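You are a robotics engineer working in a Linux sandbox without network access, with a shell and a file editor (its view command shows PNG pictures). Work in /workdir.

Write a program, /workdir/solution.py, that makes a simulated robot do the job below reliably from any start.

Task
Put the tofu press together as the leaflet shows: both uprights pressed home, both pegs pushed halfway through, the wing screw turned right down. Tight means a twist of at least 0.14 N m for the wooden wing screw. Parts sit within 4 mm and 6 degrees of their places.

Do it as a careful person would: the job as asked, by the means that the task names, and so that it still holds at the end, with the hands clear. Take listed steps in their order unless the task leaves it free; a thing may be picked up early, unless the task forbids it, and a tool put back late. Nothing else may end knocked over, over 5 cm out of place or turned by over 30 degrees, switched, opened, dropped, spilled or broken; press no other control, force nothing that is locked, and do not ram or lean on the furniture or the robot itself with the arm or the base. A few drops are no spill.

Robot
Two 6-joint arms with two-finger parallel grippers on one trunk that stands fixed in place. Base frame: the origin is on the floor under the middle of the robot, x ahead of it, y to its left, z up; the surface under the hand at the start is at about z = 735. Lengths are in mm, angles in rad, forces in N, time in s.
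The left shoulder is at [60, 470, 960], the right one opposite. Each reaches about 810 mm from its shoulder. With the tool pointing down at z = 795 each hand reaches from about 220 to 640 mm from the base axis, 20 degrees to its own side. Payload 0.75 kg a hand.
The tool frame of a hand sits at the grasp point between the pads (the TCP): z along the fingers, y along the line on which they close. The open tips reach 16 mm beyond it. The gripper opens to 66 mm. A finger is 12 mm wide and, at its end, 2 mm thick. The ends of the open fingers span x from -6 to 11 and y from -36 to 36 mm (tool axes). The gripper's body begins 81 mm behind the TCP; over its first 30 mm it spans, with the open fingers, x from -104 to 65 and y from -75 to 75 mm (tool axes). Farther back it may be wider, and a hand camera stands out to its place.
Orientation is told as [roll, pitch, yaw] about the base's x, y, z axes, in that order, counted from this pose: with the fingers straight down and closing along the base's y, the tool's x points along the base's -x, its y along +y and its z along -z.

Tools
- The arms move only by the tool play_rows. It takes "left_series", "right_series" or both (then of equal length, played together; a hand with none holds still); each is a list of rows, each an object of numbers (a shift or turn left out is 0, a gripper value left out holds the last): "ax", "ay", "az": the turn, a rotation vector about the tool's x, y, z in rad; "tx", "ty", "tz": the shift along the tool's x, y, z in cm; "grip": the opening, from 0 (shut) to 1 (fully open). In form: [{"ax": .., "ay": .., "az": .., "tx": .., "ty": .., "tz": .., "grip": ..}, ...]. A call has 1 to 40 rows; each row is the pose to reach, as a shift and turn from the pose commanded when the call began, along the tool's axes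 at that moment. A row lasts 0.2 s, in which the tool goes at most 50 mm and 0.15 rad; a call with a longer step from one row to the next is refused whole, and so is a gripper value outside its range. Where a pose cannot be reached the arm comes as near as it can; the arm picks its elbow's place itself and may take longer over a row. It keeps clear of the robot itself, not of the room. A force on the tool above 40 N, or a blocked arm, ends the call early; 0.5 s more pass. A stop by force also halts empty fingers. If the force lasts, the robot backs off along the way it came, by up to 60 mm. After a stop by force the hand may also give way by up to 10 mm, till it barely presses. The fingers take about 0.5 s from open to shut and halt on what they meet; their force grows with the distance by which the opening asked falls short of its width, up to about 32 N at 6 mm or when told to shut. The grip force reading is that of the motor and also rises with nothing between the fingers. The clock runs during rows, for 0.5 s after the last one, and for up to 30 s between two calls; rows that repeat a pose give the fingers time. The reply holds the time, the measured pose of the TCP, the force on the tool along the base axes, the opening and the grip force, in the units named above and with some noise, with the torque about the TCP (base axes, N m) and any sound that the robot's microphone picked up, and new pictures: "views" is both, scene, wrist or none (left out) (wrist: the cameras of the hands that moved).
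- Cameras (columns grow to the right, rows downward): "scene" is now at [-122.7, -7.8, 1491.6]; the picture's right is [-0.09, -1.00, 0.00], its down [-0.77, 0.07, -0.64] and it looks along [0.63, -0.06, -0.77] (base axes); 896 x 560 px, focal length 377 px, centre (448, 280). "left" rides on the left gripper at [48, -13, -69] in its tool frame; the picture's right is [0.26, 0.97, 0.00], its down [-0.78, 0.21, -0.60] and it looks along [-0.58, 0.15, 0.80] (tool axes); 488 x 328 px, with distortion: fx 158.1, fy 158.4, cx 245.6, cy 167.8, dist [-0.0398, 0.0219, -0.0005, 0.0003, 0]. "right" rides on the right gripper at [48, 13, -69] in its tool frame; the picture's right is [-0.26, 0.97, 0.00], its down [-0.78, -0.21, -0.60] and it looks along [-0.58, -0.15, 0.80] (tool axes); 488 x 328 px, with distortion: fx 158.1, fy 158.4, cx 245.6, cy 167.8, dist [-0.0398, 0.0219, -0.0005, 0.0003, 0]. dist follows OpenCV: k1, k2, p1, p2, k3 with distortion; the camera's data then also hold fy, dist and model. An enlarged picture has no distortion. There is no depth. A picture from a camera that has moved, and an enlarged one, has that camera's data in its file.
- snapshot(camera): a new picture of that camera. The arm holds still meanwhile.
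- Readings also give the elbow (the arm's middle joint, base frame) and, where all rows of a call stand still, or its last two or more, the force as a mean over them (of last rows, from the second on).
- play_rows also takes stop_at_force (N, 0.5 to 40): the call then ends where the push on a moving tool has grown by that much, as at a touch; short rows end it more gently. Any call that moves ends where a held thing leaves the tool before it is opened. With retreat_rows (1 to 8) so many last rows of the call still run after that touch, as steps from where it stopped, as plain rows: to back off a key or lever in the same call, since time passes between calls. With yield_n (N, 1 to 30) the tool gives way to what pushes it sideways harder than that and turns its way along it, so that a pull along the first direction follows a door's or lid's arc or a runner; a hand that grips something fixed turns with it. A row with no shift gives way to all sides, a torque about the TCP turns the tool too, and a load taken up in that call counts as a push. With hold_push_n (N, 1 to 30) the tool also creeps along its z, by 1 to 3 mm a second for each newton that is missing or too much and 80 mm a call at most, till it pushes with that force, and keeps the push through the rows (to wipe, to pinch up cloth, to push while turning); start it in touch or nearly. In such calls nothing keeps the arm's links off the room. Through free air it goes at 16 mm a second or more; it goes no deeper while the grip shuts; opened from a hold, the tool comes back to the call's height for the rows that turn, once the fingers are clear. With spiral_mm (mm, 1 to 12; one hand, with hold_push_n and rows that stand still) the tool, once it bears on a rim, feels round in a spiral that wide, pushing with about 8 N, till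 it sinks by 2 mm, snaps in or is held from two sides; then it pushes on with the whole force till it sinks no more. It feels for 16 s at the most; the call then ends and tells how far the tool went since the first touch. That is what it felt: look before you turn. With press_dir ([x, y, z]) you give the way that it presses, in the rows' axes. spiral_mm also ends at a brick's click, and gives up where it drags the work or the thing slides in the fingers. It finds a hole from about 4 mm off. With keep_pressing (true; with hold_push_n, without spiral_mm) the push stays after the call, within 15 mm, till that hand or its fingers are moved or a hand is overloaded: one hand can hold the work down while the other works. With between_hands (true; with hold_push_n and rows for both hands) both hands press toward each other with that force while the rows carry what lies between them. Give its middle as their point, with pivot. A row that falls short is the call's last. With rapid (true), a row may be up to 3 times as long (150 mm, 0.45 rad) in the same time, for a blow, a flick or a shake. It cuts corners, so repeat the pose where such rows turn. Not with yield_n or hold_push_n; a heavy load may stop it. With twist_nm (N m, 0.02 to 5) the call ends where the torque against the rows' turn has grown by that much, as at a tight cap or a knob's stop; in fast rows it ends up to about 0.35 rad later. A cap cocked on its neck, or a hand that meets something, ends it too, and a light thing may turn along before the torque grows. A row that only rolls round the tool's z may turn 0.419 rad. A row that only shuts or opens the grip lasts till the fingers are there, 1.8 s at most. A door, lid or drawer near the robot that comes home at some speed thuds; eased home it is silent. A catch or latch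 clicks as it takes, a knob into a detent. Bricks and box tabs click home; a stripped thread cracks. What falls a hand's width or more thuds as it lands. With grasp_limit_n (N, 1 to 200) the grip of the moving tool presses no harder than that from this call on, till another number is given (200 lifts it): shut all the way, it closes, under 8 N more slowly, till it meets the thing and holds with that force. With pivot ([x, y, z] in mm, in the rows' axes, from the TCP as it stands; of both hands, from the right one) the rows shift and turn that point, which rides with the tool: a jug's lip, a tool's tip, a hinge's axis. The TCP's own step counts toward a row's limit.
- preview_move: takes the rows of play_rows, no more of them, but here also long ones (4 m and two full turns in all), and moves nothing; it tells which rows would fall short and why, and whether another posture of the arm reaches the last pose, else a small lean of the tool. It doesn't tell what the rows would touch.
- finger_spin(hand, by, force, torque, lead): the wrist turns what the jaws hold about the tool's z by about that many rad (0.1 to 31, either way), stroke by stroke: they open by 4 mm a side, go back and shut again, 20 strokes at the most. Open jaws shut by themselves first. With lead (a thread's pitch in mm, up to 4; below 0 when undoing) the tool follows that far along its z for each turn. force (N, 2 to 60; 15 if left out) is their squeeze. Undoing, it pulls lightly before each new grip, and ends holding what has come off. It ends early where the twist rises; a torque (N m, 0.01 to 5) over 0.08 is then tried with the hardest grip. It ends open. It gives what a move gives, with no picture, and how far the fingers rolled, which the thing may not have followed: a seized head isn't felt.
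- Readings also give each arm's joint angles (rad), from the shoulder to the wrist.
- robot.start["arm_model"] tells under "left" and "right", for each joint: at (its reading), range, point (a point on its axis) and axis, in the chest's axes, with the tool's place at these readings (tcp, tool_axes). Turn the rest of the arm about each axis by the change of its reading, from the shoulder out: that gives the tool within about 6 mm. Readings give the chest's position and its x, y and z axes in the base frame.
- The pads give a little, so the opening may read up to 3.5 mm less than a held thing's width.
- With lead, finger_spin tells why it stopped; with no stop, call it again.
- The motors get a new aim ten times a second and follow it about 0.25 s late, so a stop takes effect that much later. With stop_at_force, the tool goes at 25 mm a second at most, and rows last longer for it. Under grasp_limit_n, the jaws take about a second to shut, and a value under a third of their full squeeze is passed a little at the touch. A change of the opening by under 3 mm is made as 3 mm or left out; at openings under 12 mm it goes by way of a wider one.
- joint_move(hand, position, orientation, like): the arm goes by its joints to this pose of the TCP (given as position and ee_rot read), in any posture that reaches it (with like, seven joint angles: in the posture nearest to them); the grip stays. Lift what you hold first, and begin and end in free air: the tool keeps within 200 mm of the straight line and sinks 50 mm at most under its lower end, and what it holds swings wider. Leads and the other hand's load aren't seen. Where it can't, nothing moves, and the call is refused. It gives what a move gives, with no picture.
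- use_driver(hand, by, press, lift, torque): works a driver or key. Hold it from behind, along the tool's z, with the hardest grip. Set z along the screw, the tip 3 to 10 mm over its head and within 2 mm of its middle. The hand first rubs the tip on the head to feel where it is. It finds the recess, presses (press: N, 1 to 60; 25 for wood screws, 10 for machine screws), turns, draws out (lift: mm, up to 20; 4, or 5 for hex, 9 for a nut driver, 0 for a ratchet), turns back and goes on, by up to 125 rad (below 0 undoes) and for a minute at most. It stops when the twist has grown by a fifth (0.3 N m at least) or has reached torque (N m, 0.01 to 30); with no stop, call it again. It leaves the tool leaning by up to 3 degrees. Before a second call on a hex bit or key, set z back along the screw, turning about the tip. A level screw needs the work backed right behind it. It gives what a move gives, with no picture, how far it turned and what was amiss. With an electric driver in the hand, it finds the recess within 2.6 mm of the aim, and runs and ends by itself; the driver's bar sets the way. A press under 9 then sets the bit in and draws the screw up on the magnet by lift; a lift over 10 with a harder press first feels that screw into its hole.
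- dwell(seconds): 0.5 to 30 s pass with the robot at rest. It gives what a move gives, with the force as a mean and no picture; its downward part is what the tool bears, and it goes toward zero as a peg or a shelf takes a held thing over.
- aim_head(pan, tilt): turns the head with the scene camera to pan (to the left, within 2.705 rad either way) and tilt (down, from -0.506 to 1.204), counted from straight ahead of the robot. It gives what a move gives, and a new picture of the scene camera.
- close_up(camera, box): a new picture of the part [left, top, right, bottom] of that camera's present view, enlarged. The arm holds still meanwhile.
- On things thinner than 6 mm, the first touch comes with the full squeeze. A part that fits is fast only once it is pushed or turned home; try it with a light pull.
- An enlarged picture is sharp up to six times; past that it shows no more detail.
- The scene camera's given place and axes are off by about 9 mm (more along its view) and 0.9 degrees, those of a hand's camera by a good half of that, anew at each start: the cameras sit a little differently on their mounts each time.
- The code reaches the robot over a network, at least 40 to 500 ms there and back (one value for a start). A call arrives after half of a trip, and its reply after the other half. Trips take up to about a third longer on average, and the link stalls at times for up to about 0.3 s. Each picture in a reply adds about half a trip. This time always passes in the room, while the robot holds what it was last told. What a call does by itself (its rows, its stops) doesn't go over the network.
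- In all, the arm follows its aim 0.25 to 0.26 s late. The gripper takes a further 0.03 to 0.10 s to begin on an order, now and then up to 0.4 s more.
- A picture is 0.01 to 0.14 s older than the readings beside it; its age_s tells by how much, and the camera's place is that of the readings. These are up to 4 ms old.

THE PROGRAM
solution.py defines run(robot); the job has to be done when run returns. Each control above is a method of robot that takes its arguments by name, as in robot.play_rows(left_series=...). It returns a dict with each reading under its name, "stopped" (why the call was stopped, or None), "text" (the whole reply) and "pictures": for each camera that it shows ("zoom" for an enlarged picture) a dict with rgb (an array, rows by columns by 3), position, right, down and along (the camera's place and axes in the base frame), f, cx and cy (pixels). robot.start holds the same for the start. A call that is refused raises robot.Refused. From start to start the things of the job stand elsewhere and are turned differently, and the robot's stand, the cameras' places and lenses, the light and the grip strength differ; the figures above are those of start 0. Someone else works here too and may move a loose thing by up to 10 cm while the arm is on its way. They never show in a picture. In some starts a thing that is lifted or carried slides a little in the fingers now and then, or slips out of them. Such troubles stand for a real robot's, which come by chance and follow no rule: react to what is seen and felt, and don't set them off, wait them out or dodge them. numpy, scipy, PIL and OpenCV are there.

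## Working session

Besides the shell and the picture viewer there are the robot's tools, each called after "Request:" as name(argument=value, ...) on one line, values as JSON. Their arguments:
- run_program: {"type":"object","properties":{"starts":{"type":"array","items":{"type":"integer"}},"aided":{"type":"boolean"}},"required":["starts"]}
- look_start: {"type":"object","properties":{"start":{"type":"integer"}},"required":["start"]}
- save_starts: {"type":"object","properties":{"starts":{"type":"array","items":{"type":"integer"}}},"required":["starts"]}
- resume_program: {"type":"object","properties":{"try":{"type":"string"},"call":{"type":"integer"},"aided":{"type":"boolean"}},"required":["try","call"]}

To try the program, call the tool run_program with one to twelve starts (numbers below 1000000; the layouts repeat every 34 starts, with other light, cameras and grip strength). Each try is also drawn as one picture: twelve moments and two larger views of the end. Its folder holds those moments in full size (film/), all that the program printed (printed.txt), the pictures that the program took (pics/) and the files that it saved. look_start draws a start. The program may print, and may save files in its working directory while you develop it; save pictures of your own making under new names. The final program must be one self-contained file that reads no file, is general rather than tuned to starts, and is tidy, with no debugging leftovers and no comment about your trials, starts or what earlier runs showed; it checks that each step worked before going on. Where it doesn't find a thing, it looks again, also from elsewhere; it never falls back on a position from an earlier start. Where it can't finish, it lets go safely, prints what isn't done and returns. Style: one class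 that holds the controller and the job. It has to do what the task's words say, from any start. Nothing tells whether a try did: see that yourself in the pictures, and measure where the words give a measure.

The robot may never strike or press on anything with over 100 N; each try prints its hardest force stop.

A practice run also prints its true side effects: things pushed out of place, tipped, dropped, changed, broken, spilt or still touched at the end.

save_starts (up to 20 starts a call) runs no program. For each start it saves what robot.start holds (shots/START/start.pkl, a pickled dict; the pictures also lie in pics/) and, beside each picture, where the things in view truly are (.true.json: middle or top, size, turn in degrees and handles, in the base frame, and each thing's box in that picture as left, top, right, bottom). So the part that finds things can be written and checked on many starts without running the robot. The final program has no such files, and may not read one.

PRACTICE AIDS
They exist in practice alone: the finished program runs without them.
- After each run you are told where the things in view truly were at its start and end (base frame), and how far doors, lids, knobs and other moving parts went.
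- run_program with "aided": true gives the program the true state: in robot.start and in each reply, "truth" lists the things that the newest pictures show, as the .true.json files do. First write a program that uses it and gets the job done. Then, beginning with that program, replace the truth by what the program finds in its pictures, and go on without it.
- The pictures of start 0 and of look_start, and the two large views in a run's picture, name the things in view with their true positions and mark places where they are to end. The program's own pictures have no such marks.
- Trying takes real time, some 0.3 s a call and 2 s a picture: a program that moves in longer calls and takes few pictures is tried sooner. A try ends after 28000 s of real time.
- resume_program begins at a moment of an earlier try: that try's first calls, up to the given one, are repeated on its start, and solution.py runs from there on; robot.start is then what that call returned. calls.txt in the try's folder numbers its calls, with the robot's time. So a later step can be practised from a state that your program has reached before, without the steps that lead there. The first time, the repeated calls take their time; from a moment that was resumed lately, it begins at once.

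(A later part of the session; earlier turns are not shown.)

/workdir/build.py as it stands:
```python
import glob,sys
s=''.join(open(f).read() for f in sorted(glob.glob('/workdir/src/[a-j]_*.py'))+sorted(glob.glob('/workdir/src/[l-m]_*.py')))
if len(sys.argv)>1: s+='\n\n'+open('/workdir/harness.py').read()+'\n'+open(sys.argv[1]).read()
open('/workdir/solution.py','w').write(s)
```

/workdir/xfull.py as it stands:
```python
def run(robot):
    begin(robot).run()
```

```bash
cd /workdir; cat src/h_arm.py src/j_plan.py
```

```text
class Trouble(Exception):
    """A step did not work out; the job may try it again."""


class TofuPress:
    """Finds the parts, plans how to hold and pass them, and builds the press step by step."""

    def __init__(self, robot):
        self.robot = robot
        self.kinds = kinds_of_part()
        self.arms = [self.new_arm(side, robot.start) for side in ("left", "right")]
        self.trunk = frame(pose(), shape=trunk_shape([arm.shoulder for arm in self.arms]))
        self.lenses = {name: Record(f=p["f"], centre=np.array([p["cx"], p["cy"]]),
                                    size=np.array(np.shape(p["rgb"])[1::-1]))
                       for name, p in robot.start["pictures"].items()}
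        self.head = self.base = self.board = self.table = None
        self.parts, self.steps, self.sounds, self.failures = [], [], [], []
        self.tight = False
        self.take(robot.start)

    # ------------------------------------------------------------ where the arms truly are
    # An arm's error is 6 joint offsets, a shift of its shoulder and a 6-fold local remainder.

    LOCAL_DOUBT = np.diag(np.r_[[0.9] * 3, [0.25 * DEG] * 3] ** 2)

    def new_arm(self, side, start):
        arm = arm_geometry(start["arm_model"][side], start["chest position"])
        arm.side, arm.held, arm.opening = side, None, FULL_OPENING
        arm.q = arm.aim = np.delete(start[side + "_joint angles"], 2)
        arm.bias = np.zeros((2, 6))
        arm.error = np.zeros(15)
        arm.doubt = np.diag(np.r_[np.array([1.2, 1.2, 1.2, 2.2, 2.2, 2.2]) * DEG, 9, 9, 4, np.zeros(6)] ** 2)
        arm.doubt[9:, 9:] = self.LOCAL_DOUBT
        arm.tool = frame(pose(), shape=hand_shape(FULL_OPENING))
        arm.eye = frame(inverse(read_pose(start, side)) @ camera_pose(start["pictures"][side]), arm.tool, name=side)
        arm.links = [frame(pose(), shape=link_shape(48, length(arm.upper))),
                     frame(pose(), shape=link_shape(40, arm.fore))]
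        return arm

    def other(self, arm):
        return self.arms[arm is self.arms[0]]

    def take(self, reply):
        """Brings both arms up to date with the readings of a reply."""
        for arm in self.arms:
            counted = np.delete(reply[arm.side + "_joint angles"], 2)
            weights = np.r_[[1 / 0.1] * 3, [1 / 0.0005] * 3]
            miss = gap(forward(arm, counted)[0], read_pose(reply, arm.side))
            rows = np.vstack([jacobian(arm, counted) * weights[:, None], np.eye(6) / 0.003])
            q = counted + np.linalg.lstsq(rows, np.r_[miss * weights, np.zeros(6)], rcond=None)[0]
            fading = np.r_[np.ones(9), np.ones(6) * np.exp(-length(q - arm.q) / 0.5)]
            arm.error, arm.doubt = arm.error * fading, arm.doubt * np.outer(fading, fading)
            arm.doubt[9:, 9:] += (1 - fading[-1] ** 2) * self.LOCAL_DOUBT
            arm.q, arm.opening = q, float(reply[arm.side + "_finger_gap"])
            arm.force = np.array(reply[arm.side + "_wrist_force"], float)
            arm.torque = np.array(reply[arm.side + "_wrist_torque"], float)
            self.pose_arm(arm)
        self.sounds += [line for line in reply["text"].splitlines() if line.startswith("heard")]
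        return reply

    def pose_arm(self, arm):
        arm.tool.local = self.true_pose(arm, arm.q)
        arm.tool.shape = hand_shape(round(max(arm.opening, 0.0)))
        _, spins, points = forward(arm, arm.q + arm.error[:6])
        for link, a, b in zip(arm.links, (1, 2), (2, 3)):
            along = unit(points[b] - points[a])
            link.local = pose(points[a] + arm.error[6:9], np.c_[np.cross(spins[1], along), spins[1], along])

    def true_pose(self, arm, q):
        return nudge(shifted(forward(arm, q + arm.error[:6])[0], arm.error[6:9]), arm.error[9:])

    def posture(self, arm, tool, near=None):
        """The readings at which the tool truly has this pose."""
        q = backward(arm, shifted(nudge(tool, -arm.error[9:]), -arm.error[6:9]))[0] - arm.error[:6]
        return q if near is None else near + (q - near + np.pi) % (2 * np.pi) - np.pi

    def error_rows(self, arm):
        return np.c_[jacobian(arm, arm.q + arm.error[:6]), np.eye(6)[:, :3], np.eye(6)]

    def tool_doubt(self, arm):
        rows = self.error_rows(arm)
        return rows @ arm.doubt @ rows.T

    def correct(self, arm, covariance):
        """Takes the tool's pose as a fit has left it into the arm's error."""
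        seen, before = arm.tool.local, self.tool_doubt(arm)
        gain = arm.doubt @ self.error_rows(arm).T @ np.linalg.inv(before)
        for _ in range(3):
            arm.error = arm.error + gain @ gap(self.true_pose(arm, arm.q), seen)
        arm.doubt = arm.doubt - gain @ (before - covariance) @ gain.T
        arm.doubt = (arm.doubt + arm.doubt.T) / 2
        arm.doubt[9:, 9:] += 0.05 * self.LOCAL_DOUBT
        self.pose_arm(arm)

    # ------------------------------------------------------------ moving

    STIFFNESS = np.array([80, 280, 280, 57, 100, 16]) * 1000.0

    def lag(self, arm, q, sense):
        """How far the joints come to rest from their aim: they sag, and friction holds them back."""
        points = forward(arm, q)[2]
        far = length((points[3] - points[1])[:2]) / 550
        sag = np.array([0, 23 * far, 7, 0, 4, 0]) / 1000
        friction = np.array([1.2, 6 + 9 * far, 7, 3, 2, 3]) / 1000
        return sag - sense * friction + (arm.bias[0] * (1 - sense) + arm.bias[1] * (1 + sense)) / 2

    def play(self, arm, aims, paces, **options):
        """Leads the motors through these aims, each at so many mm a row."""
        stations, here = [], arm.aim
        for aim, pace in zip(aims, np.broadcast_to(paces, len(aims))):
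            aim = np.clip(aim, arm.limits[:, 0] + 0.02, arm.limits[:, 1] - 0.02)
            line = forward(arm, np.linspace(here, aim, 9))[0]
            steps = np.array([gap(a, b) for a, b in zip(line, line[1:])])
            longest = 8 * max(np.linalg.norm(steps[:, :3], axis=1).max(),
                              330 * np.linalg.norm(steps[:, 3:], axis=1).max())
            stations += list(np.linspace(here, aim, int(longest / pace) + 2)[1:])
            here = aim
        opening = options.pop("opening", None)
        for first in range(0, len(stations), 39):
            batch = stations[first:first + 39]
            changes = inverse(forward(arm, arm.aim)[0]) @ forward(arm, np.array(batch))[0]
            rows = [dict(zip(("tx", "ty", "tz", "ax", "ay", "az"),
                             np.r_[c[:3, 3] / 10, turn_of(c[:3, :3])].tolist())) for c in changes]
            if opening is not None:
                rows.append({**rows[-1], "grip": float(opening / FULL_OPENING)})
            reply = self.take(self.robot.play_rows(**{arm.side + "_series": rows}, **options))
            arm.aim = self.idle_aim(arm) if reply["stopped"] else batch[-1]
            if reply["stopped"]:
                raise Trouble(f"the {arm.side} arm was stopped: {reply['stopped']}")
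            if arm.held and arm.opening < max(arm.held.width - 6, 2.5):
                raise Trouble(f"the {arm.held.name} has slipped")

    def idle_aim(self, arm):
        """The aim at which the arm stays where it is and presses on nothing."""
        return arm.q - self.lag(arm, arm.q, np.zeros(6))

    def follow(self, arm, postures, pace=25.0, free=True, **options):
        """Takes the joints through these postures, making up for sag and friction. In free air it
        learns from what is left over, and ends with the aims where the joints do not creep."""
        aims, paces, here, last = [], [], arm.q, None
        for q, speed in zip(postures, np.broadcast_to(pace, len(postures))):
            sense = np.clip((q - here) / 0.002, -1, 1)
            if last is None or np.abs(sense - last)[:3].max() > 0.9:
                aims.append(here - self.lag(arm, here, sense))
                paces.append(45)
            aims.append(q - self.lag(arm, q, sense))
            paces.append(speed)
            here, last = q, sense
        ending = [aims[-1]] + [aims[-1], here - self.lag(arm, here, last * [1, 0.4, 0.4, 1, 1, 1])] * free
        self.play(arm, aims + ending, paces + [45] * len(ending), **options)
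        if free:
            left = np.clip(arm.q - here, -0.012, 0.012) * [0.5, 0.7, 0.6, 0.3, 0.4, 0.3]
            arm.bias += left * np.clip(np.abs(last) * [0.7 - 0.3 * last, 0.7 + 0.3 * last], 0, 1)
            arm.bias = np.clip(arm.bias, -0.03, 0.03)

    def slide(self, arm, target, pace=8.0, free=True):
        """Moves the tool along a straight line to a pose."""
        step = gap(arm.tool.local, target)
        count = int(max(length(step[:3]) / 12, length(step[3:]) / 0.08)) + 1
        postures = [arm.q]
        for k in range(count):
            postures.append(self.posture(arm, nudge(arm.tool.local, step * (k + 1) / count), postures[-1]))
        self.follow(arm, postures[1:], pace, free)

    def misplaced(self, arm, target, points):
        """How far points that ride with the tool are from where the target pose has them."""
        return carry(target, points) - carry(arm.tool.local, points)

    def settle(self, arm, target, tolerance=1.0, points=(PAD,), loose=None, tries=6, pace=8.0):
        """Moves to a pose and corrects till the points are there. It is less strict along loose, and
        with each further try."""
        for k in range(tries):
            self.slide(arm, target, pace)
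            miss = self.misplaced(arm, target, points)
            if loose is not None:
                miss = miss - 0.85 * np.outer(miss @ loose, loose)
            if np.linalg.norm(miss, axis=1).max() < tolerance * (1 + 0.2 * k):
                return True
        return False

    def bear(self, arm, tool, point, force):
        """Aims the motors so that the tool, stopped at this pose, exerts a force at a point."""
        q = self.posture(arm, tool, arm.q)
        rows = jacobian(arm, q)
        yielding = rows.T @ np.r_[force, np.cross(point - tool[:3, 3], force)] / self.STIFFNESS
        sense = np.linalg.solve(rows, np.r_[force, 0, 0, 0])
        sense = np.clip(4 * sense / np.abs(sense).max(), -1, 1)
        self.play(arm, [q - self.lag(arm, q, sense) + yielding] * 4, 4.0)

    def grip(self, arm, opening):
        row = {"grip": float(np.clip(opening / FULL_OPENING, 0, 1))}
        self.take(self.robot.play_rows(**{arm.side + "_series": [row] * 2}))

    def obstacles(self, arm=None, without=()):
        """The solids that an arm must keep clear of."""
        nodes = [self.trunk, self.table, self.board, self.base] + self.parts
        if arm is not None:
            nodes += [self.other(arm).tool] + self.other(arm).links
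            without = (*without, arm.held)
        return solids_of([n for n in nodes if not among(n, without)])

    def room_along(self, arm, postures, solids):
        tools = forward(arm, postures + arm.error[:6])[0]
        tools[:, :3, 3] += arm.error[6:9]
        room = hand_room(tools, arm.opening, solids, 40.0)
        if arm.held:
            skin = carry(arm.held.local, arm.held.shape.skin)
            room = np.minimum(room, clearance(carry_all(tools, skin), 0, solids, 40.0).min(1))
        return room, tools[:, :3, 3]

    def travel(self, arm, goal, margin=28.0):
        """Goes to a posture by the lowest way that keeps hand and load a margin clear of everything."""
        solids, best = self.obstacles(arm), None
        lift = np.array([0, -1.0, 0, 0, 0, 0])
        ways = [(0, 0)] + [(a, b) for a in (0.06, 0.14, 0.24, 0.38, 0.55) for b in (0.06, 0.14, 0.24, 0.38, 0.55)]
        for up, down in sorted(ways, key=sum):
            corners = [arm.q, arm.q + up * lift, goal + down * lift, goal]
            line = np.vstack([np.linspace(a, b, int(length(b - a) / 0.03) + 2) for a, b in zip(corners, corners[1:])])
            room, places = self.room_along(arm, line, solids)
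            gone = np.r_[0, np.cumsum(np.linalg.norm(np.diff(places, axis=0), axis=1))]
            wanted = np.minimum(room[0] + 0.12 * gone, room[-1] + 0.12 * (gone[-1] - gone)).clip(None, margin + 2) - 2
            lack = (wanted - room).max()
            if best is None or lack < best.lack - 1:
                best = Record(lack=lack, corners=corners[1:] if up else [goal], room=(room - np.minimum(wanted, 2)).min())
            if lack <= 0:
                break
        if best.room < -3:
            raise Trouble(f"the {arm.side} arm has no free way")
        pace = 34.0 if arm.held else 44.0
        self.follow(arm, best.corners, [0.7 * pace, pace, 0.7 * pace] if len(best.corners) > 1 else 0.9 * pace)

    def withdraw(self, arm):
        """Draws a hand out of whatever it is near, by the way with the most room."""
        solids = self.obstacles(arm)
        ways = [-arm.tool.local[:3, 2], Z, unit(Z - arm.tool.local[:3, 2]), -X]
        lines = [np.array([self.posture(arm, shifted(arm.tool.local, d * way), arm.q) for d in (0, 8, 16, 28, 45)])
                 for way in ways]
        rooms = [self.room_along(arm, line, solids)[0] for line in lines]
        if rooms[0][0] < 20:
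            merits = [np.minimum(room, 3).sum() + 0.02 * room[-1] for room in rooms]
            self.follow(arm, lines[int(np.argmax(merits))][1:], 8.0)

    def rest_pose(self, arm):
        return pose(arm.shoulder + [240, 130 * np.sign(arm.shoulder[1]), 90], TOOL_DOWN)

    def sync(self, arm, tool):
        """Goes to a pose by the joints, after which the motors' aim is known exactly."""
        aim = backward(arm, tool)[0]
        self.take(self.robot.joint_move(
            hand=arm.side, position=tool[:3, 3].tolist(), like=np.insert(aim, 2, 0).tolist(),
            orientation=Rotation.from_matrix(tool[:3, :3] @ TOOL_DOWN).as_euler("xyz").tolist()))
        arm.aim = aim

    def park(self, arm):
        rest = self.rest_pose(arm)
        if length(arm.q - backward(arm, rest)[0]) > 0.15:
            self.travel(arm, backward(arm, rest)[0])
            self.sync(arm, rest)

    # ------------------------------------------------------------ planning

    HANDOVER_COST = 6.0

    def strain(self, arm, tools):
        """How awkward each run of tool poses (last axis but two) is for an arm; inf if beyond it."""
        tools = np.array(tools)
        tools[..., :3, 3] -= arm.error[6:9]
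        q, left = backward(arm, tools)
        q = q - arm.error[:6]
        room = np.minimum(q - arm.limits[:, 0], arm.limits[:, 1] - q).min(-1)
        cost = (22 / np.maximum(left - 3, 1e-3) + 0.12 / np.maximum(room - 0.08, 1e-5)
                + 0.2 / np.maximum(q[..., 4] - 0.15, 1e-5)).max(-1)
        jump = np.abs(q - q[..., :1, :]).max((-1, -2))
        return np.where((cost < 7) & (jump < 0.9), cost + jump, np.inf)

    def run_costs(self, arm, tools, openings, solids, slack=0.0):
        """The cost of each run of tool poses, with the hand's opening at each of them."""
        shape = tools.shape[:-3]
        openings = np.broadcast_to(openings, tools.shape[:-2]).reshape(-1, tools.shape[-3])
        tools = tools.reshape(-1, *tools.shape[-3:])
        costs = self.strain(arm, tools)
        some = np.nonzero(np.isfinite(costs))[0]
        if len(some):
            keys = np.round(np.c_[tools[some, 0, :3].reshape(-1, 12) * 20 + 0.013, openings[some, 0]])
            _, first, back = np.unique(keys.astype(int), axis=0, return_index=True, return_inverse=True)
            room = hand_room(tools[some[first]], openings[some[first]], solids).min(1)[back.ravel()] + slack
            costs[some] += np.where(room > 0.3, 3 / (np.maximum(room, 0.3) + 0.5) - 0.35, np.inf)
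        return costs.reshape(shape)

    def goal(self, step, out=0.0):
        """Where a step's part belongs, going by where its mates truly are, so many mm short of home."""
        home = self.base.local @ step.home
        moves = [carry(world(mate.part) @ inverse(self.base.local @ mate.part.home), self.in_kit(point))
                 - self.in_kit(point) for mate, point in step.mates]
        if len(moves) == 2:
            span = self.in_kit(step.mates[1][1]) - self.in_kit(step.mates[0][1])
            home = nudge(home, np.r_[0, 0, 0, 0, 0, np.cross(span, moves[1] - moves[0])[2] / (span @ span)])
        way = self.base.local[:3, :3] @ step.way
        move = np.mean(moves, 0) if moves else np.zeros(3)
        return shifted(home, move - (move @ way + out) * way)

    def put_costs(self, arm, part, step, grasps, widths, slack=0.0):
        """What it costs to set a part in from each grasp, for each of its like turns and for each
        distance short of home at which it may be let go of."""
        costs, spans = [], widths[:, None, None] + np.array([0, 0, RELEASE, RELEASE])
        solids = self.obstacles(without=[part])
        for last in step.lasts:
            outs = (step.entry + 22, max(step.entry / 2, last), last, last)
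            tools = np.array([self.goal(step, out) for out in outs]) @ (part.kind.twins @ grasps[:, None])[:, :, None]
            tools[:, :, 3] = backed(tools[:, :, 3], 30)
            costs.append(self.run_costs(arm, tools, spans, solids, slack) + 0.3 * (last - step.lasts[0]))
        return np.stack(costs, -1)

    def pick_costs(self, arm, part, lean):
        """What it costs to take a part by each grasp; those like one that has failed cost more."""
        kind = part.kind
        at = world(part) @ kind.grasps @ lean
        tools = np.stack([at, backed(at, 18), backed(at, 40), pose(30 * Z) @ at], 1)
        openings = np.minimum(kind.openings + 30 * length(turn_of(lean[:3, :3])), FULL_OPENING)
        costs = self.run_costs(arm, tools, openings[:, None], self.obstacles(without=[part]))
        for failed in self.failures:
            costs += 2.5 * (np.linalg.norm((at - failed) * [40, 40, 40, 1], axis=(1, 2)) < 28)
        return costs

    def pair_costs(self, kind, grasp, width, opening, takes):
        """What it costs for the other hand to take each of these grasps while this one holds."""
        ways = np.stack([backed(kind.grasps[takes], d) for d in (0, 20, 45)], 1)
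        hands = [frame(grasp, shape=hand_shape(round(span))) for span in (width, opening)]
        hands.append(frame(backed(grasp, 25), shape=hands[1].shape))
        room = hand_room(ways, kind.openings[takes, None], solids_of(hands), 20.0).min(1)
        return np.where(room > 5, 14 / np.maximum(room, 5) - 0.7, np.inf)

    def spread_best(self, kind, costs, count):
        """The cheapest grasps, leaving out those much like a cheaper one."""
        marks = carry_all(kind.grasps, np.array([PAD, (0, 0, -45), (25, 0, 0)])).reshape(len(costs), -1)
        costs, chosen = costs.copy(), []
        while len(chosen) < count and np.isfinite(costs.min()):
            chosen.append(int(costs.argmin()))
            costs[np.linalg.norm(marks - marks[chosen[-1]], axis=1) < (12 if len(kind.twins) == 2 else 24)] = np.inf
        return np.array(chosen, int)

    def values(self, part, step):
        """For each arm, what it costs to finish the step from each grasp without letting go."""
        kind = part.kind
        return {arm.side: self.put_costs(arm, part, step, kind.grasps, kind.widths).min((1, 2)) + kind.costs
                for arm in self.arms}

    def passes(self, kind, grasp, width, opening, theirs, mine):
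        """The other hand's grasps, with what it costs to finish by way of each. Where that hand
        cannot finish, it is to hold the part while this one takes it anew."""
        takes = self.spread_best(kind, theirs, 40)
        costs = self.pair_costs(kind, grasp, width, opening, takes) + theirs[takes] if len(takes) else np.zeros(0)
        if not np.isfinite(costs).any():
            takes, costs = self.spread_best(kind, kind.costs, 150), np.full(150, np.inf)
            costs = costs[:len(takes)]
            for last in self.spread_best(kind, mine, 8):
                onward = self.pair_costs(kind, kind.grasps[last], kind.widths[last], kind.openings[last], takes)
                costs = np.minimum(costs, onward + mine[last] + self.HANDOVER_COST)
            costs = costs + 0.5 * kind.costs[takes] + self.pair_costs(kind, grasp, width, opening, takes)
        return takes, costs + self.HANDOVER_COST

    def plan_pick(self, part, step):
        """The arm, grasp and lean with which the step costs least in all."""
        kind, values, options = part.kind, self.values(part, step), []
        for angle in (0, 12, -12):
            if angle and (kind.widths.min() < 20 or options and min(o.cost for o in options) < 14):
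                break
            lean = pose(PAD - abs(angle) / 3 * Z, turn(angle * DEG * X)) @ pose(-PAD)
            for arm in self.arms:
                picks = self.pick_costs(arm, part, lean) + abs(angle) / 3
                mine, theirs = values[arm.side], values[self.other(arm).side]
                k = int((picks + mine).argmin())
                options.append(Record(arm=arm, index=k, lean=lean, cost=picks[k] + mine[k], direct=True))
                for k in self.spread_best(kind, picks + 0.5 * kind.costs, 24):
                    start = picks[k] + 0.5 * kind.costs[k]
                    if start + self.HANDOVER_COST + min(theirs.min(), 9 + mine.min()) < min(o.cost for o in options):
                        costs = self.passes(kind, kind.grasps[k], kind.widths[k], kind.openings[k], theirs, mine)[1]
                        options.append(Record(arm=arm, index=k, lean=lean, cost=start + costs.min(), direct=False))
        return min(options, key=lambda option: option.cost)

    def plan_meeting(self, giver, part, step):
        """The other hand's grasp, and a pose of the part at which both arms are at ease."""
        kind, taker, grasp = part.kind, self.other(giver), inverse(part.local)
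        values = self.values(part, step)
        takes, costs = self.passes(kind, grasp, part.width, part.width + RELEASE, values[taker.side], values[giver.side])
        chance = np.random.default_rng(1)
        places = np.tile(np.eye(4), (5000, 1, 1))
        places[:, :3, :3] = Rotation.from_quat(chance.standard_normal((5000, 4))).as_matrix()
        places[:, :3, 3] = chance.uniform((280, -90, SURFACE + 110), (460, 90, SURFACE + 240), (5000, 3))
        gives = np.stack([places @ grasp, backed(places @ grasp, 45)], 1)
        overhang = np.maximum(self.on_board((-180, 0, 0))[0] - places[:, 0, 3], 0)
        ease = self.strain(giver, gives) + (places[:, 2, 3] - SURFACE - 110) / 80 + overhang / 40
        places, gives, ease = (v[np.isfinite(ease)] for v in (places, gives, ease))
        solids, best = self.obstacles(without=[part]), None
        for k in np.argsort(costs)[:5]:
            if not np.isfinite(costs[k]):
                break
            tools = np.stack([backed(places @ kind.grasps[takes[k]], d) for d in (0, 45, 80)], 1)
            total = costs[k] + 0.6 * (ease + self.strain(taker, tools))
            some = np.argsort(total)[:250]
            room = np.minimum(hand_room(np.concatenate([tools[some], gives[some]], 1), 50.0, solids, 30.0).min(1),
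                              clearance(carry_all(places[some], kind.shape.skin), 0, solids).min(1))
            total = np.where(room >= 27, total[some], np.inf)
            if np.isfinite(total.min()) and (best is None or total.min() < best.cost):
                best = Record(cost=total.min(), index=takes[k], place=places[some[total.argmin()]])
        if best is None:
            raise Trouble(f"there is no way to pass the {kind.name} to the other hand")
        return best

    def plan_touch(self, part, line):
        """An arm, and its pose for any point, with which the shut fingertips can follow a line downward."""
        axes = Rotation.from_quat(np.random.default_rng(2).standard_normal((9000, 4))).as_matrix()
        leans = np.arccos(-axes[:, 2, 2])
        axes, leans = axes[leans < 65 * DEG], leans[leans < 65 * DEG]
        corners = np.array([(x, y, 16) for x in (-1.3, 8.3) for y in (-2.5, 2.5)]) @ axes.transpose(0, 2, 1)
        tips = corners[np.arange(len(axes)), corners[..., 2].argmin(1)]
        tools = np.tile(np.eye(4), (len(axes), len(line), 1, 1))
        tools[..., :3, :3], tools[..., :3, 3] = axes[:, None], line - tips[:, None]
        solids = self.obstacles(without=[part])
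        costs = np.array([self.run_costs(arm, tools, 0.0, solids) + 4 * leans ** 2 for arm in self.arms])
        side, k = np.unravel_index(costs.argmin(), costs.shape)
        if not np.isfinite(costs.min()):
            raise Trouble(f"the top of the {part.name} is out of reach")
        return self.arms[side], lambda point: pose(point - tips[k], axes[k])

    def plan_rest(self, arm):
        """A tool pose at which the held part lies on a free spot of the board, as it would by itself
        if the arm can manage that."""
        part, chance, count = arm.held, np.random.default_rng(3), 2500
        rests = np.array(part.kind.rests)[chance.integers(len(part.kind.rests), size=count)]
        tilts = chance.standard_normal((count, 3)) * chance.choice((0, 0.25, 0.7), (count, 1))
        places = np.tile(np.eye(4), (count, 1, 1))
        places[:, :3, :3] = turn(chance.uniform(-np.pi, np.pi, (count, 1)) * Z) @ turn(tilts) @ rests
        places[:, :3, 3] = self.on_board(chance.uniform((-180, -380, BOARD_TOP), (80, 380, BOARD_TOP), (count, 3)))
        places[:, 2, 3] += 1.0 - (places[:, 2, :3] @ part.shape.skin.T).min(1)
        tools, solids = places @ inverse(part.local), self.obstacles(without=[part])
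        runs = np.stack([tools, backed(tools, 30), pose(40 * Z) @ tools], 1)
        room = clearance(carry_all(pose(25 * Z) @ places, part.shape.skin[::2]), 0, solids, 25.0).min(1)
        costs = self.run_costs(arm, runs, part.width + RELEASE, solids) + 12 * np.linalg.norm(tilts, axis=1) - room
        if not np.isfinite(costs.min()):
            raise Trouble(f"there is no room to lay the {part.name} down")
        return tools[costs.argmin()]

    def lay_out_steps(self):
        """The leaflet's steps. Home is the part's pose in kit axes and way the way it goes in. It has
        to pass gates, so many mm short of home, with some play; it may be let go of at any of lasts."""
        kinds = self.kinds

        def step(name, kind, place, gates, play, axes=None, way=-Z, mates=(), lasts=(0,)):
            self.steps.append(Record(name=name, kind=kind, home=pose(place, axes), gates=gates, entry=gates[0],
                                     play=play, way=way, mates=mates, lasts=lasts, part=None, begun=False,
                                     done=False))
            return self.steps[-1]

        longs = [step(name + " long side", kinds.long, (k * GROOVE_X, 0, 27), [6], 0.5)
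                 for name, k in (("far", 1), ("near", -1))]
        sides = (("left", 1), ("right", -1))
        for name, k in sides:
            step(name + " short side", kinds.short, (0, k * NOTCH_Y, 30), [60, 30], 0.5, turn(np.pi * unit(X + Y)),
                 mates=[(side, (side.home[0, 3], k * NOTCH_Y, 45)) for side in longs], lasts=(0, 9, 18))
        plate = step("plate", kinds.plate, (0, 0, 19), [60], 1.0, lasts=(0, 6, 12, 20))
        step("block", kinds.block, (0, 0, 38), [50, 28], 0.8, mates=[(plate, (0, 0, 30))])
        posts = [step(name + " upright", kinds.upright, (0, k * POST_Y, 53), [18], 0.5) for name, k in sides]
        beam = step("beam", kinds.beam, (0, 0, 88), [48], 0.7,
                    mates=[(post, post.home[:3, 3] + 65 * Z) for post in posts])
        for (name, k), post in zip(sides, posts):
            step(name + " peg", kinds.peg, (0, k * POST_Y, 105), [52], 0.6, turn(np.pi / 2 * Y), X,
                 [(post, (0, k * POST_Y, 105))], (0, 26))
        step("wing screw", kinds.screw, (0, 0, 100.6), [34.9], 0.8, mates=[(beam, (0, 0, 100))], lasts=(18.5,))
```

```bash
cd /workdir; cat src/d_vision.py src/g_find.py; cat rp.py offfind.py v.py
```

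```text
# ---------------------------------------------------------------- fitting shapes to pictures
# Cameras and things are frames: a pose relative to a parent frame, with a prior belief.

CONTRASTS = np.array([[1 / 3, 1 / 3, 1 / 3], [1.7, -1.7, 0], [0.6, 0.6, -1.2]], np.float32)


def frame(local, parent=None, shape=None, name=""):
    return Record(local=np.array(local, float), parent=parent, shape=shape, name=name)


def world(node):
    return node.local if node.parent is None else world(node.parent) @ node.local


def attach(node, parent):
    """Gives a frame another parent and leaves it where it is."""
    node.local = world(node) if parent is None else inverse(world(parent)) @ world(node)
    node.parent = parent


def among(node, nodes):
    return any(node is other for other in nodes)


def sliding(shift, angle=None):
    """The covariance of a pose that may have slid and turned on a level top."""
    return np.diag(np.r_[shift, shift, 0.02 * shift, np.array([0.01, 0.01, 1]) * (angle or 0.4 * shift) * DEG] ** 2)


def swinging(part, shift, angle):
    """The covariance of a held part that may have slid between the pads, or swung about them."""
    lever = np.eye(6)
    lever[:3, 3:] = -cross_matrix(part.local[:3, 3] - PAD)
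    return lever @ np.diag(np.r_[shift, 0.7, shift, np.array([1.5, angle, 1.5]) * DEG] ** 2) @ lever.T


def lineage(node):
    return [] if node is None else [node] + lineage(node.parent)


def camera_pose(picture):
    axes = np.array([picture["right"], picture["down"], picture["along"]], float).T
    return pose(picture["position"], Rotation.from_matrix(axes).as_matrix())


def new_view(picture, eye):
    """A picture, also as lightness and two colour contrasts, with the frame of its camera."""
    rgb = np.asarray(picture["rgb"])[..., :3]
    smooth = cv2.GaussianBlur(rgb.astype(np.float32), (0, 0), 0.8)
    return Record(rgb=rgb, smooth=smooth, image=cv2.transform(np.log(smooth + 25), CONTRASTS), eye=eye,
                  f=float(picture["f"]), centre=np.array([picture["cx"], picture["cy"]], float) - 0.5,
                  size=np.array(rgb.shape[1::-1]), slopes={})


def project(view, points, eye=None):
    local = carry(inverse(world(view.eye) if eye is None else eye), points)
    depth = np.maximum(local[..., 2], 1.0)
    return view.centre + view.f * local[..., :2] / depth[..., None], local[..., 2]


def ray_to_level(view, pixels, level):
    eye = world(view.eye)
    pixels = np.asarray(pixels, float)
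    rays = np.concatenate([(pixels - view.centre) / view.f, np.ones(pixels.shape[:-1] + (1,))], -1)
    rays = rays @ eye[:3, :3].T
    return eye[:3, 3] + rays * ((level - eye[2, 3]) / rays[..., 2:])


def solids_of(nodes):
    """All solids of these frames as arrays in the base frame."""
    rows = [(world(n) @ place, half, round_, id(n)) for n in nodes
            for place, half, round_ in n.shape.solids]
    places = np.array([r[0] for r in rows]).reshape(-1, 4, 4)
    return Record(axes=places[:, :3, :3], centre=places[:, :3, 3],
                  half=np.array([r[1] for r in rows]).reshape(-1, 3),
                  round=np.array([r[2] for r in rows], bool), owner=np.array([r[3] for r in rows]))


def hidden(points, eye, solids, grow):
    """Which points are behind one of the solids, each grown by its margin."""
    out = np.zeros(len(points), bool)
    if not len(points) or not len(solids.half):
        return out
    rays = eye - points
    spans = np.linalg.norm(rays, axis=1)
    rays = rays / spans[:, None]
    half = np.maximum(solids.half + np.reshape(grow, (-1, 1)), 0.01)
    offset = eye - solids.centre
    miss = (offset ** 2).sum(1) - (rays @ offset.T) ** 2
    i, k = np.nonzero(miss < (half ** 2).sum(1))
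    start = np.einsum("nij,ni->nj", solids.axes[k], points[i] - solids.centre[k])
    way = np.einsum("nij,ni->nj", solids.axes[k], rays[i])
    way = np.where(np.abs(way) < 1e-9, 1e-9, way)
    one, two = (-half[k] - start) / way, (half[k] - start) / way
    enter, leave = np.minimum(one, two).max(1), np.maximum(one, two).min(1)
    a, b = (way[:, :2] ** 2).sum(1), (way[:, :2] * start[:, :2]).sum(1)
    root = b * b - a * ((start[:, :2] ** 2).sum(1) - half[k, 0] ** 2)
    chord = np.sqrt(np.maximum(root, 0))
    enter = np.where(solids.round[k], np.maximum(enter, (-b - chord) / a), enter)
    leave = np.where(solids.round[k], np.minimum(leave, (-b + chord) / a), leave)
    out[i[(leave > enter + 1e-6) & (leave > 1.0) & (enter < spans[i] - 5)]] = True
    return out


def outline_of(shape, eye):
    """The edge points that face a camera at eye (shape's axes): points, tangents, weights, outward."""
    e = shape.edges
    axis, tangent, first, second = e[:, :3], e[:, 3:6], e[:, 6:9], e[:, 9:12]
    radius, weight, side = e[:, 12], e[:, 13], e[:, 14]
    ray = unit(eye - axis)
    facing = np.c_[(ray * first).sum(1), (ray * second).sum(1)]
    across = unit(np.cross(tangent, ray))
    middle = unit(first + second)
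    across *= np.where(side != 0, side, np.sign((across * middle).sum(1)))[:, None]
    crease = (facing.min(1) > 0) & (side == 0)
    rounded = crease & (radius > 0)
    slant = np.linalg.norm(np.cross(ray, tangent), axis=1)
    keep = ((facing.max(1) > 0.08) | (side != 0)) & (slant > np.where(side != 0, 0.07, 0.3))
    keep &= ~(rounded & (facing.min(1) < 0.15))
    points = axis + radius[:, None] * np.where(crease[:, None], middle, across)
    weight = weight * np.where(rounded, 0.15 / np.maximum(radius, 1.0) ** 2, 1.0) * np.minimum(slant / 0.25, 1)
    index = np.nonzero(keep)[0]
    return Record(points=points[keep], tangent=tangent[keep], weight=weight[keep],
                  outward=across[keep], rim=~crease[keep], index=index)


def visible_edges(view, node, solids, margin=1.0):
    place, eye = world(node), world(view.eye)[:3, 3]
    o = outline_of(node.shape, carry(inverse(place), eye))
    points = carry(place, o.points)
    pixels, depth = project(view, points)
    keep = (depth > 15) & (pixels > 4).all(1) & (pixels < view.size - 5).all(1)
    keep[keep] = ~hidden(points[keep], eye, solids, np.where(solids.owner == id(node), -0.9, margin))
    along = unit(project(view, points[keep] + 0.5 * o.tangent[keep] @ place[:3, :3].T)[0] - pixels[keep])
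    normal = np.c_[along[:, 1], -along[:, 0]]
    outward = project(view, points[keep] + 0.5 * o.outward[keep] @ place[:3, :3].T)[0] - pixels[keep]
    normal *= np.where((normal * outward).sum(1) < 0, -1, 1)[:, None]
    return Record(view=view, node=node, local=o.points[keep], pixels=pixels[keep], normal=normal,
                  weight=o.weight[keep], scale=view.f / depth[keep], rim=o.rim[keep],
                  index=o.index[keep])


def sample(image, pixels):
    pixels = np.asarray(pixels, np.float32)
    flat = pixels.reshape(-1, 2)
    count = len(flat)
    flat = np.vstack([flat, np.zeros((-count % 512, 2), np.float32)]).reshape(-1, 512, 2)
    if not count:
        return np.zeros(pixels.shape[:-1] + image.shape[2:], np.float32)
    out = cv2.remap(image, flat, None, cv2.INTER_LINEAR, borderMode=cv2.BORDER_REPLICATE)
    return out.reshape((-1,) + image.shape[2:])[:count].reshape(pixels.shape[:-1] + image.shape[2:])


def find_edges(edges, reach):
    """Looks across each edge sample, reach mm either way, for the likeliest step in the picture."""
    window = np.clip(reach * edges.scale, 2.0, 40)
    steps = np.arange(-int(window.max()) - 5, int(window.max()) + 6)
    line = edges.pixels[:, None] + steps[None, :, None] * edges.normal[:, None]
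    along = (edges.normal[:, ::-1] * [1, -1])[:, None] * np.clip(0.7 * edges.scale, 0.8, 2)[:, None, None]
    profile = sum(sample(edges.view.smooth, line + k * along) for k in (-1, 0, 1)) / 3
    tones = np.log(profile + 25) @ CONTRASTS.T
    slope = np.linalg.norm(tones[:, 2:] - tones[:, :-2], axis=2)[:, 2:-2] / 2
    before, here, after = slope[:, :-2], slope[:, 1:-1], slope[:, 2:]
    steps = steps[4:-4]
    peak = (here >= before) & (here > after) & (here > 0.018) & (np.abs(steps) <= window[:, None] + 0.5)
    merit = peak * here / (here + 0.06) * np.exp(-(steps / window[:, None]) ** 2)
    best = merit.argmax(1)
    i = np.arange(len(best))
    near = profile[i[:, None], best[:, None] + 4 + np.arange(-3, 4)]
    change = np.diff(near, axis=1) @ CONTRASTS.T
    change = np.maximum((change * change[:, 2:4].sum(1, keepdims=True)).sum(2), 0) ** 2 + 1e-9
    edges.offset = steps[best] + change @ np.arange(-2.5, 3) / change.sum(1)
    edges.strength = np.where(merit[i, best] > 0, here[i, best] / (here[i, best] + 0.04), 0.0)
    edges.target = edges.pixels + edges.offset[:, None] * edges.normal


def edge_rows(edges, free):
    """How far each sample lies from its match, and how that changes with each free frame."""
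    eye = world(edges.view.eye)
    points = carry(world(edges.node), edges.local)
    pixels, depth = project(edges.view, points)
    miss = ((edges.target - pixels) * edges.normal).sum(1)
    lean = ((pixels - edges.view.centre) * edges.normal).sum(1)
    slope = (np.c_[edges.view.f * edges.normal, -lean] / depth[:, None]) @ eye[:3, :3].T
    rows = np.zeros((len(miss), 6 * len(free)))
    for k, node in enumerate(free):
        sign = among(node, lineage(edges.node)) - among(node, lineage(edges.view.eye))
        if sign:
            outer = np.eye(3) if node.parent is None else world(node.parent)[:3, :3]
            lever = np.cross(points - world(node)[:3, 3], slope)
            rows[:, 6 * k:6 * k + 6] = sign * np.c_[slope @ outer, lever @ outer]
    return miss, rows


def fit(views, things, blockers, beliefs, reaches=(4, 2.5, 1.5, 1.0)):
    """Moves the frames in beliefs, (frame, expected pose, information), till the edges of the
    things lie on those in the pictures. Tells the covariance and how well each thing matches."""
    free = [b[0] for b in beliefs]
    groups, normal = [], np.eye(6 * len(free))
    for reach in reaches:
        solids = solids_of(blockers)
        groups = [visible_edges(v, t, solids, 1.0 + 0.3 * reach) for v in views for t in things]
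        groups = [g for g in groups if len(g.pixels)]
        for g in groups:
            find_edges(g, reach)
        for tight in (0.5, 0.35, 0.25):
            normal, pull = np.zeros((6 * len(free),) * 2), np.zeros(6 * len(free))
            for k, (node, expected, information) in enumerate(beliefs):
                part = slice(6 * k, 6 * k + 6)
                normal[part, part] += information
                pull[part] += information @ gap(node.local, expected)
            for g in groups:
                miss, rows = edge_rows(g, free)
                width = np.maximum(tight * reach * g.scale, 0.5)
                noise = 0.5 ** 2 + (0.35 * g.scale) ** 2 + 0.3 * width ** 2
                weight = g.weight * g.strength / (1 + (miss / width) ** 2) ** 1.5 / noise * 0.5
                normal += rows.T @ (rows * weight[:, None])
                pull += rows.T @ (miss * weight)
                g.miss = miss
            if free:
                step = np.linalg.solve(normal, pull)
                for k, node in enumerate(free):
                    node.local = nudge(node.local, step[6 * k:6 * k + 6])
    matched, seen = {}, {}
    for g in groups:
        good = (g.strength > 0) * np.exp(-(g.miss / np.maximum(0.9 * g.scale, 1.2)) ** 2)
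        matched[id(g.node)] = matched.get(id(g.node), 0) + (good * g.weight).sum()
        seen[id(g.node)] = seen.get(id(g.node), 0) + g.weight.sum()
    return Record(covariance=np.linalg.inv(normal),
                  seen=lambda *nodes: sum(seen.get(id(n), 0) for n in nodes),
                  share=lambda *nodes: (sum(matched.get(id(n), 0) for n in nodes)
                                        / max(sum(seen.get(id(n), 0) for n in nodes), 8)))


def slope_maps(view, blur):
    """The strength of the picture's edges by direction, smeared over so many pixels."""
    if blur not in view.slopes:
        dx, dy = (cv2.Sobel(view.image, cv2.CV_32F, *d, scale=1 / 8) for d in ((1, 0), (0, 1)))
        xx, yy, xy = (dx * dx).sum(2), (dy * dy).sum(2), (dx * dy).sum(2)
        size = np.sqrt(xx + yy)
        bearing = 0.5 * np.arctan2(2 * xy, xx - yy)
        size = np.clip((size - 0.015) / 0.06, 0, 1)
        disc = cv2.getStructuringElement(cv2.MORPH_ELLIPSE, (2 * (blur // 2) + 1,) * 2)
        maps = []
        for k in range(8):
            layer = size * np.maximum(np.cos(2 * (bearing - k * np.pi / 8)), 0) ** 3
            layer = cv2.dilate(cv2.blur(layer.astype(np.float32), (3, 3)), disc)
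            maps.append(cv2.GaussianBlur(layer, (0, 0), 0.5 * blur))
        view.slopes[blur] = np.array(maps)
    return view.slopes[blur]


def edge_score(view, blur, pixels, normal):
    """The edge strength under samples at these pixels (any leading axes), none outside the picture."""
    maps = slope_maps(view, blur)
    layer = np.round(np.arctan2(normal[..., 1], normal[..., 0]) * 8 / np.pi).astype(int) % 8
    u, v = np.round(pixels[..., 0]).astype(int), np.round(pixels[..., 1]).astype(int)
    inside = (u >= 0) & (v >= 0) & (u < view.size[0]) & (v < view.size[1])
    return maps[layer, v.clip(0, view.size[1] - 1), u.clip(0, view.size[0] - 1)] * inside


def search(views, things, blockers, node, covariance, tries=1500):
    """Moves one frame to where the things' edges match best, within the given spread."""
    solids = solids_of(blockers)
    groups = [visible_edges(v, t, solids, 2.0) for v in views for t in things]
    stride = 1 + sum(len(g.pixels) for g in groups) // 450
    chance = np.random.default_rng(0)
    root = np.linalg.cholesky(covariance + 1e-10 * np.eye(6))
    start, origin = node.local.copy(), world(node)[:3, 3]
    outer = np.eye(3) if node.parent is None else world(node.parent)[:3, :3]
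    pool = np.zeros((1, 6))
    for width, blur in ((1.0, 7), (0.4, 5), (0.2, 3), (0.1, 3)):
        draws = pool[chance.integers(len(pool), size=tries)] + width * chance.standard_normal((tries, 6))
        draws[:len(pool)] = pool
        steps = draws @ root.T
        turns, shifts = turn(steps[:, 3:] @ outer.T), steps[:, :3] @ outer.T
        score, total = np.zeros(tries), 1e-6
        for g in groups:
            sign = among(node, lineage(g.node)) - among(node, lineage(g.view.eye))
            if not sign or not len(g.pixels):
                continue
            points = carry(world(g.node), g.local[::stride]) - origin
            if sign > 0:
                points = points @ turns.transpose(0, 2, 1) + shifts[:, None]
            else:
                points = (points - shifts[:, None]) @ turns
            pixels = project(g.view, points + origin)[0]
            score += edge_score(g.view, blur, pixels, g.normal[::stride]) @ g.weight[::stride]
            total += g.weight[::stride].sum()
        score = score / total - 0.004 * (draws ** 2).sum(1)
        pool = draws[np.argsort(-score)[:12]]
    node.local = nudge(start, root @ pool[0])



# ---------------------------------------------------------------- finding loose things

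def silhouette(view, nodes, grow=0):
    mask = np.zeros(view.rgb.shape[:2], np.uint8)
    for node in nodes:
        for hull in node.shape.hulls:
            pixels, depth = project(view, carry(world(node), hull))
            if depth.min() > 20:
                outline = cv2.convexHull(np.round(pixels * 8).astype(np.int32))
                cv2.fillConvexPoly(mask, outline, 1, shift=3)
    if grow:
        mask = cv2.dilate(mask, np.ones((2 * grow + 1,) * 2, np.uint8))
    return mask > 0


def sweep(view, shape, turns, places, wood, known):
    """Scores a shape in each turn at each place: edges under its outline, wood inside it and none
    just outside. Where known things are seen, nothing counts either way."""
    eye, middle = world(view.eye)[:3, 3], places.mean(0)
    pixel = length(eye - middle) / view.f
    sign = np.where(known, 0, 2 * wood - 1).astype(np.float32)
    scores = np.zeros((len(turns), len(places)))
    for k, axes in enumerate(turns):
        node = frame(pose(middle, axes), shape=shape)
        e = visible_edges(Record(**{**vars(view), "size": view.size + 4000, "centre": view.centre + 2000}),
                          node, solids_of([node]))
        chosen = np.nonzero(e.weight >= 0.3 * np.median(e.weight))[0]
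        chosen = chosen[::1 + len(chosen) // 70]
        pixels = project(view, places[:, None] + e.local[chosen] @ axes.T)[0]
        normal, rim = e.normal[chosen], e.rim[chosen]
        step = normal[rim] * max(3.0 / pixel, 2.0)
        inside, outside = sample(sign, pixels[:, rim] - step), sample(sign, pixels[:, rim] + step)
        body = shape.skin[::1 + len(shape.skin) // 30] * 0.85
        filling = sample(sign, project(view, places[:, None] + body @ axes.T)[0])
        scores[k] = (edge_score(view, 3, pixels, normal).mean(1) + 0.4 * (inside - outside).mean(1)
                     + 0.6 * filling.mean(1))
    return scores


def overlap(view, node, wood, known):
    """How well a thing's silhouette and the wood around it agree, from 0 to 1."""
    own = silhouette(view, [node])
    around = silhouette(view, [node], max(3, int(0.16 * np.sqrt(own.sum())))) & ~known
    is_wood = wood > 0.5
    agreed = (own & around & is_wood).sum()
    return agreed / max((around & (own | is_wood)).sum(), 0.45 * own.sum(), 1)
exec(open('/workdir/prof.py').read().split("if __name__")[0])
def pics(run):
    L=[l.split() for l in open(f'/workdir/runs/{run}/calls.txt') if l[0].isdigit()];ns=[int(l[0]) for l in L if l[-1]=='close_up']
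    fs=sorted(glob.glob(f'/workdir/runs/{run}/pics/*zoom.png'),key=lambda f:int(f.split('/')[-1].split('_')[0]))
    print(len(ns),len(fs));return dict(zip(ns,[f[:-4] for f in fs]))
def at(c,log,n):
    for m,side,q0,t,q,*_ in log:
        if m<=n: a=c.arms[side=='right'];a.q=q
    for a in c.arms: c.pose_arm(a)
def feedpics(c,P,ns):
    it=iter(ns);c.picture=lambda eye,*a,**k:new_view(load(P[next(it)]),eye)
exec(open('/workdir/prof.py').read().split('if __name__')[0])
exec(open('/workdir/offplan.py').read().split('def setup')[0].split('\n',1)[1])
class Mock:
    def __init__(s,n):
        s.start=pickle.load(open(f'/workdir/shots/{n%34}/start.pkl','rb'));d=glob.glob(f'/workdir/runs/*_start{n}/pics')[0]
        s.p=load(sorted(glob.glob(d+'/*scene.png'))[-1][:-4]);s.start['pictures']['scene']=s.p;s.big=cv2.resize(s.p['rgb'],None,fx=4,fy=4,interpolation=cv2.INTER_CUBIC)
        for f in sorted(glob.glob(d+'/*zoom.png')):
            z=load(f[:-4]);x,y=round(s.p['cx']*4-z['cx']),round(s.p['cy']*4-z['cy']);s.big[y:y+560,x:x+896]=z['rgb']
    def aim_head(s,**k): return {**s.start,'pictures':{'scene':s.p}}
    def close_up(s,camera,box):
        k=896/(box[2]-box[0]);M=np.array([[4/k,0,box[0]*4+2/k-.5],[0,4/k,box[1]*4+2/k-.5]])
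        rgb=cv2.warpAffine(s.big,M,(896,560),flags=cv2.INTER_CUBIC|cv2.WARP_INVERSE_MAP)
        return {'pictures':{'zoom':{**s.p,'rgb':rgb,'f':s.p['f']*k,'cx':(s.p['cx']-box[0])*k,'cy':(s.p['cy']-box[1])*k}}}
def test(n,show=False):
    c=TofuPress(Mock(n));c.take=lambda r:r
    for a in c.arms: a.q=backward(a,c.rest_pose(a))[0];c.pose_arm(a)
    t0=time.time();c.lay_out_steps();views=c.find_kit(0,.85);c.find_parts(views);th=truth(n%34)
    b=[t for t in th if t['name']=='long mould side'];B=np.array([max(t['centre'][0] for t in b)-85,b[0]['centre'][1]-300,771]);o=f'{n} '+str(np.round(c.head.local[:3,:3].T@(c.head.local-camera_pose(c.robot.p))[:3,3]))+f'{fit(views,[c.base]+c.parts[:6],c.blockers(),[],(1.5,)).share(c.base,*c.parts[:6]):.2f}'
    for p in c.parts[6:]:
        ts=[t for t in th if p.name.split()[-1] in t['name']];k=carry(inverse(c.base.local),p.local[:3,3])+B
        if not ts: o+=f' | {p.name} ?';continue
        t=min(ts,key=lambda t:length(k-t['centre']));d=k-t['centre']
        o+=f" | {p.name[-5:]} {p.merit:.2f} {d[0]:.0f},{d[1]:.0f},{d[2]:.0f} t{np.arccos(p.local[2,2])/DEG:.0f}/{t['tilt']:.0f}"+('!!' if length(d)>4 else '')
    print(o,len(c.parts),f'{time.time()-t0:.0f}s',flush=True)
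    if show: tile([draw(c.picture(c.head,c.outline(p),25),[p],c.blockers(),.55) for p in c.parts[6:]],3,f'/tmp/f{n}.png')
    return c
if __name__=='__main__':
    for n in map(int,sys.argv[1:]): test(n,True)
import sys,cv2,numpy as np,glob
run=glob.glob('/workdir/runs/'+sys.argv[1]+'*')[0];ims=[]
for a in sys.argv[2:]:
    f=f'{run}/looks/{int(a):04d}.jpg' if a.isdigit() else glob.glob(f'{run}/{a}*')[0];i=cv2.imread(f);s=min(1,1600/i.shape[1]);ims.append(cv2.resize(i,None,fx=s,fy=s,interpolation=cv2.INTER_AREA))
w=max(i.shape[1] for i in ims);cv2.imwrite('/workdir/m.png',np.vstack([cv2.copyMakeBorder(i,0,2,0,w-i.shape[1],0) for i in ims]))
```

```bash
cd /workdir; cat prof.py dev.py ed.py; python3 build.py xfull.py; sed -n 80,100p runs/029_start106/calls.txt | cut -c1-150; ls runs/029_start106/*.pkl
```

```text
exec(open('/workdir/dev.py').read())
from PIL import Image
def load(f):
    d={k:np.array(v) if isinstance(v,list) else v for k,v in json.load(open(f+'.json')).items()};d['rgb']=np.array(Image.open(f+'.png'));return d
def ck(f):
    n,d=pickle.load(open('/workdir/runs/'+f,'rb'));c=TofuPress.__new__(TofuPress);vars(c).update(d);return c
if __name__=='__main__':
    c=ck('024_start18/ck_906.pkl');fs=sorted(glob.glob('runs/024_start18/pics/*zoom.png'));print([f[-12:-9] for f in fs])
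    import cProfile,pstats
    q=[load(f[:-4]) for f in fs[8:10]];arm=c.arms[1];st=c.steps[11]
    arm.tool.local=camera_pose(q[0])@inverse(arm.eye.local);arm.q=backward(arm,arm.tool.local)[0];c.pose_arm(arm);arm.held=None
    c.picture=lambda eye,*a,**k:new_view(q[eye is c.head],eye)
    p=cProfile.Profile();p.enable();r=c.look([arm],[st.part],None);p.disable();print(r.share(c.base),r.share(st.part),sum(len(g.pixels) for g in r.groups),len(r.groups))
    pstats.Stats(p).sort_stats('cumtime').print_stats(22)
import glob,pickle,json,sys,time
_src=''.join(open(f).read() for f in sorted(glob.glob('/workdir/src/[a-m]_*.py')));open('/tmp/all.py','w').write(_src)
exec(compile(_src,'/tmp/all.py','exec'))
np.set_printoptions(precision=2,suppress=True,linewidth=170)
def draw(view,things,blockers=None,scale=1,res=None):
    im=cv2.resize(view.rgb[...,::-1].copy(),None,fx=scale,fy=scale,interpolation=cv2.INTER_CUBIC)
    S=solids_of(blockers if blockers is not None else things)
    for t in things:
        if view.eye.name not in getattr(t,'seen_by',(view.eye.name,)): continue
        g=visible_edges(view,t,S)
        if not len(g.pixels): continue
        find_edges(g,1.5)
        for p,o,s,sc,w in zip(g.pixels,g.offset,g.strength,g.scale,g.weight):
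            c=(0,255,0) if s>0 and abs(o)<max(1,.5*sc) else (0,0,255) if s>0 else (255,0,255)
            if w<.3: c=(255,255,0)
            cv2.circle(im,tuple(np.round(((p+.5)*scale-.5)*16).astype(int)),16,c,-1,cv2.LINE_AA,4)
    return im
def tile(ims,cols,out='/workdir/m.png'):
    w=max(i.shape[1] for i in ims);h=max(i.shape[0] for i in ims)
    M=np.zeros((h*((len(ims)+cols-1)//cols),w*cols,3),np.uint8)
    for k,i in enumerate(ims): M[(k//cols)*h:(k//cols)*h+i.shape[0],(k%cols)*w:(k%cols)*w+i.shape[1]]=i
    cv2.imwrite(out,M)
def ortho(view,O,U,V,ur,vr,s=5,grid=10):
    u=np.arange(ur[0],ur[1],1/s);v=np.arange(vr[0],vr[1],1/s)
    P=np.array(O)+u[None,:,None]*np.array(U)+v[:,None,None]*np.array(V)
    px=project(view,P)[0].astype(np.float32)
    im=cv2.remap(view.rgb[...,::-1].copy(),px,None,cv2.INTER_CUBIC);ov=im.copy()
    for a in range(int(np.ceil(ur[0]/grid))*grid,int(ur[1]),grid):
        x=int(round((a-ur[0])*s));cv2.line(ov,(x,0),(x,len(v)),(255,255,255));cv2.putText(im,str(a),(x-8,10),0,.33,(0,255,255))
    for a in range(int(np.ceil(vr[0]/grid))*grid,int(vr[1]),grid):
        y=int(round((a-vr[0])*s));cv2.line(ov,(0,y),(len(u),y),(255,255,255));cv2.putText(im,str(a),(0,y+3),0,.33,(0,255,255))
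    return cv2.addWeighted(im,.75,ov,.25,0)
def sub(f,a,b,n=1):
    f='/workdir/'+(f if '.' in f else __import__('glob').glob('/workdir/src/'+f+'_*.py')[0][9:])
    s=open(f).read();assert a in s,(f,a);open(f,'w').write(s.replace(a,b) if n==0 else s.replace(a,b,n))
def setdef(f,name,text):
    import re
    f='/workdir/'+(f if '.' in f else __import__('glob').glob('/workdir/src/'+f+'_*.py')[0][9:])
    s=open(f).read();m=re.search(r'^( *)def '+name+r'\(',s,re.M);ind=m.group(1)
    e=re.search(r'\n\n+(?= {0,%d}\S)'%len(ind),s[m.end():])
    end=m.end()+e.start() if e else len(s.rstrip('\n'))
    open(f,'w').write(s[:m.start()]+text.strip('\n')+s[end:])
80 192.9 s play_rows
81 194.3 s play_rows
82 197.1 s play_rows
83 197.4 s close_up
84 197.8 s close_up
85 201.0 s play_rows
86 206.1 s play_rows
87 207.1 s joint_move
88 207.3 s close_up
89 207.8 s close_up
90 214.9 s play_rows
91 220.0 s play_rows
92 220.3 s close_up
93 220.8 s close_up
94 221.3 s close_up
95 228.3 s play_rows
96 229.3 s joint_move
97 230.5 s play_rows
98 235.1 s play_rows
99 235.4 s close_up
100 236.0 s close_up
runs/029_start106/ck_115.pkl
runs/029_start106/ck_135.pkl
runs/029_start106/ck_151.pkl
runs/029_start106/ck_168.pkl
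runs/029_start106/ck_189.pkl
runs/029_start106/ck_213.pkl
runs/029_start106/ck_237.pkl
runs/029_start106/ck_255.pkl
runs/029_start106/ck_34.pkl
runs/029_start106/ck_47.pkl
runs/029_start106/ck_69.pkl
runs/029_start106/ck_84.pkl
runs/029_start106/ck_85.pkl
```

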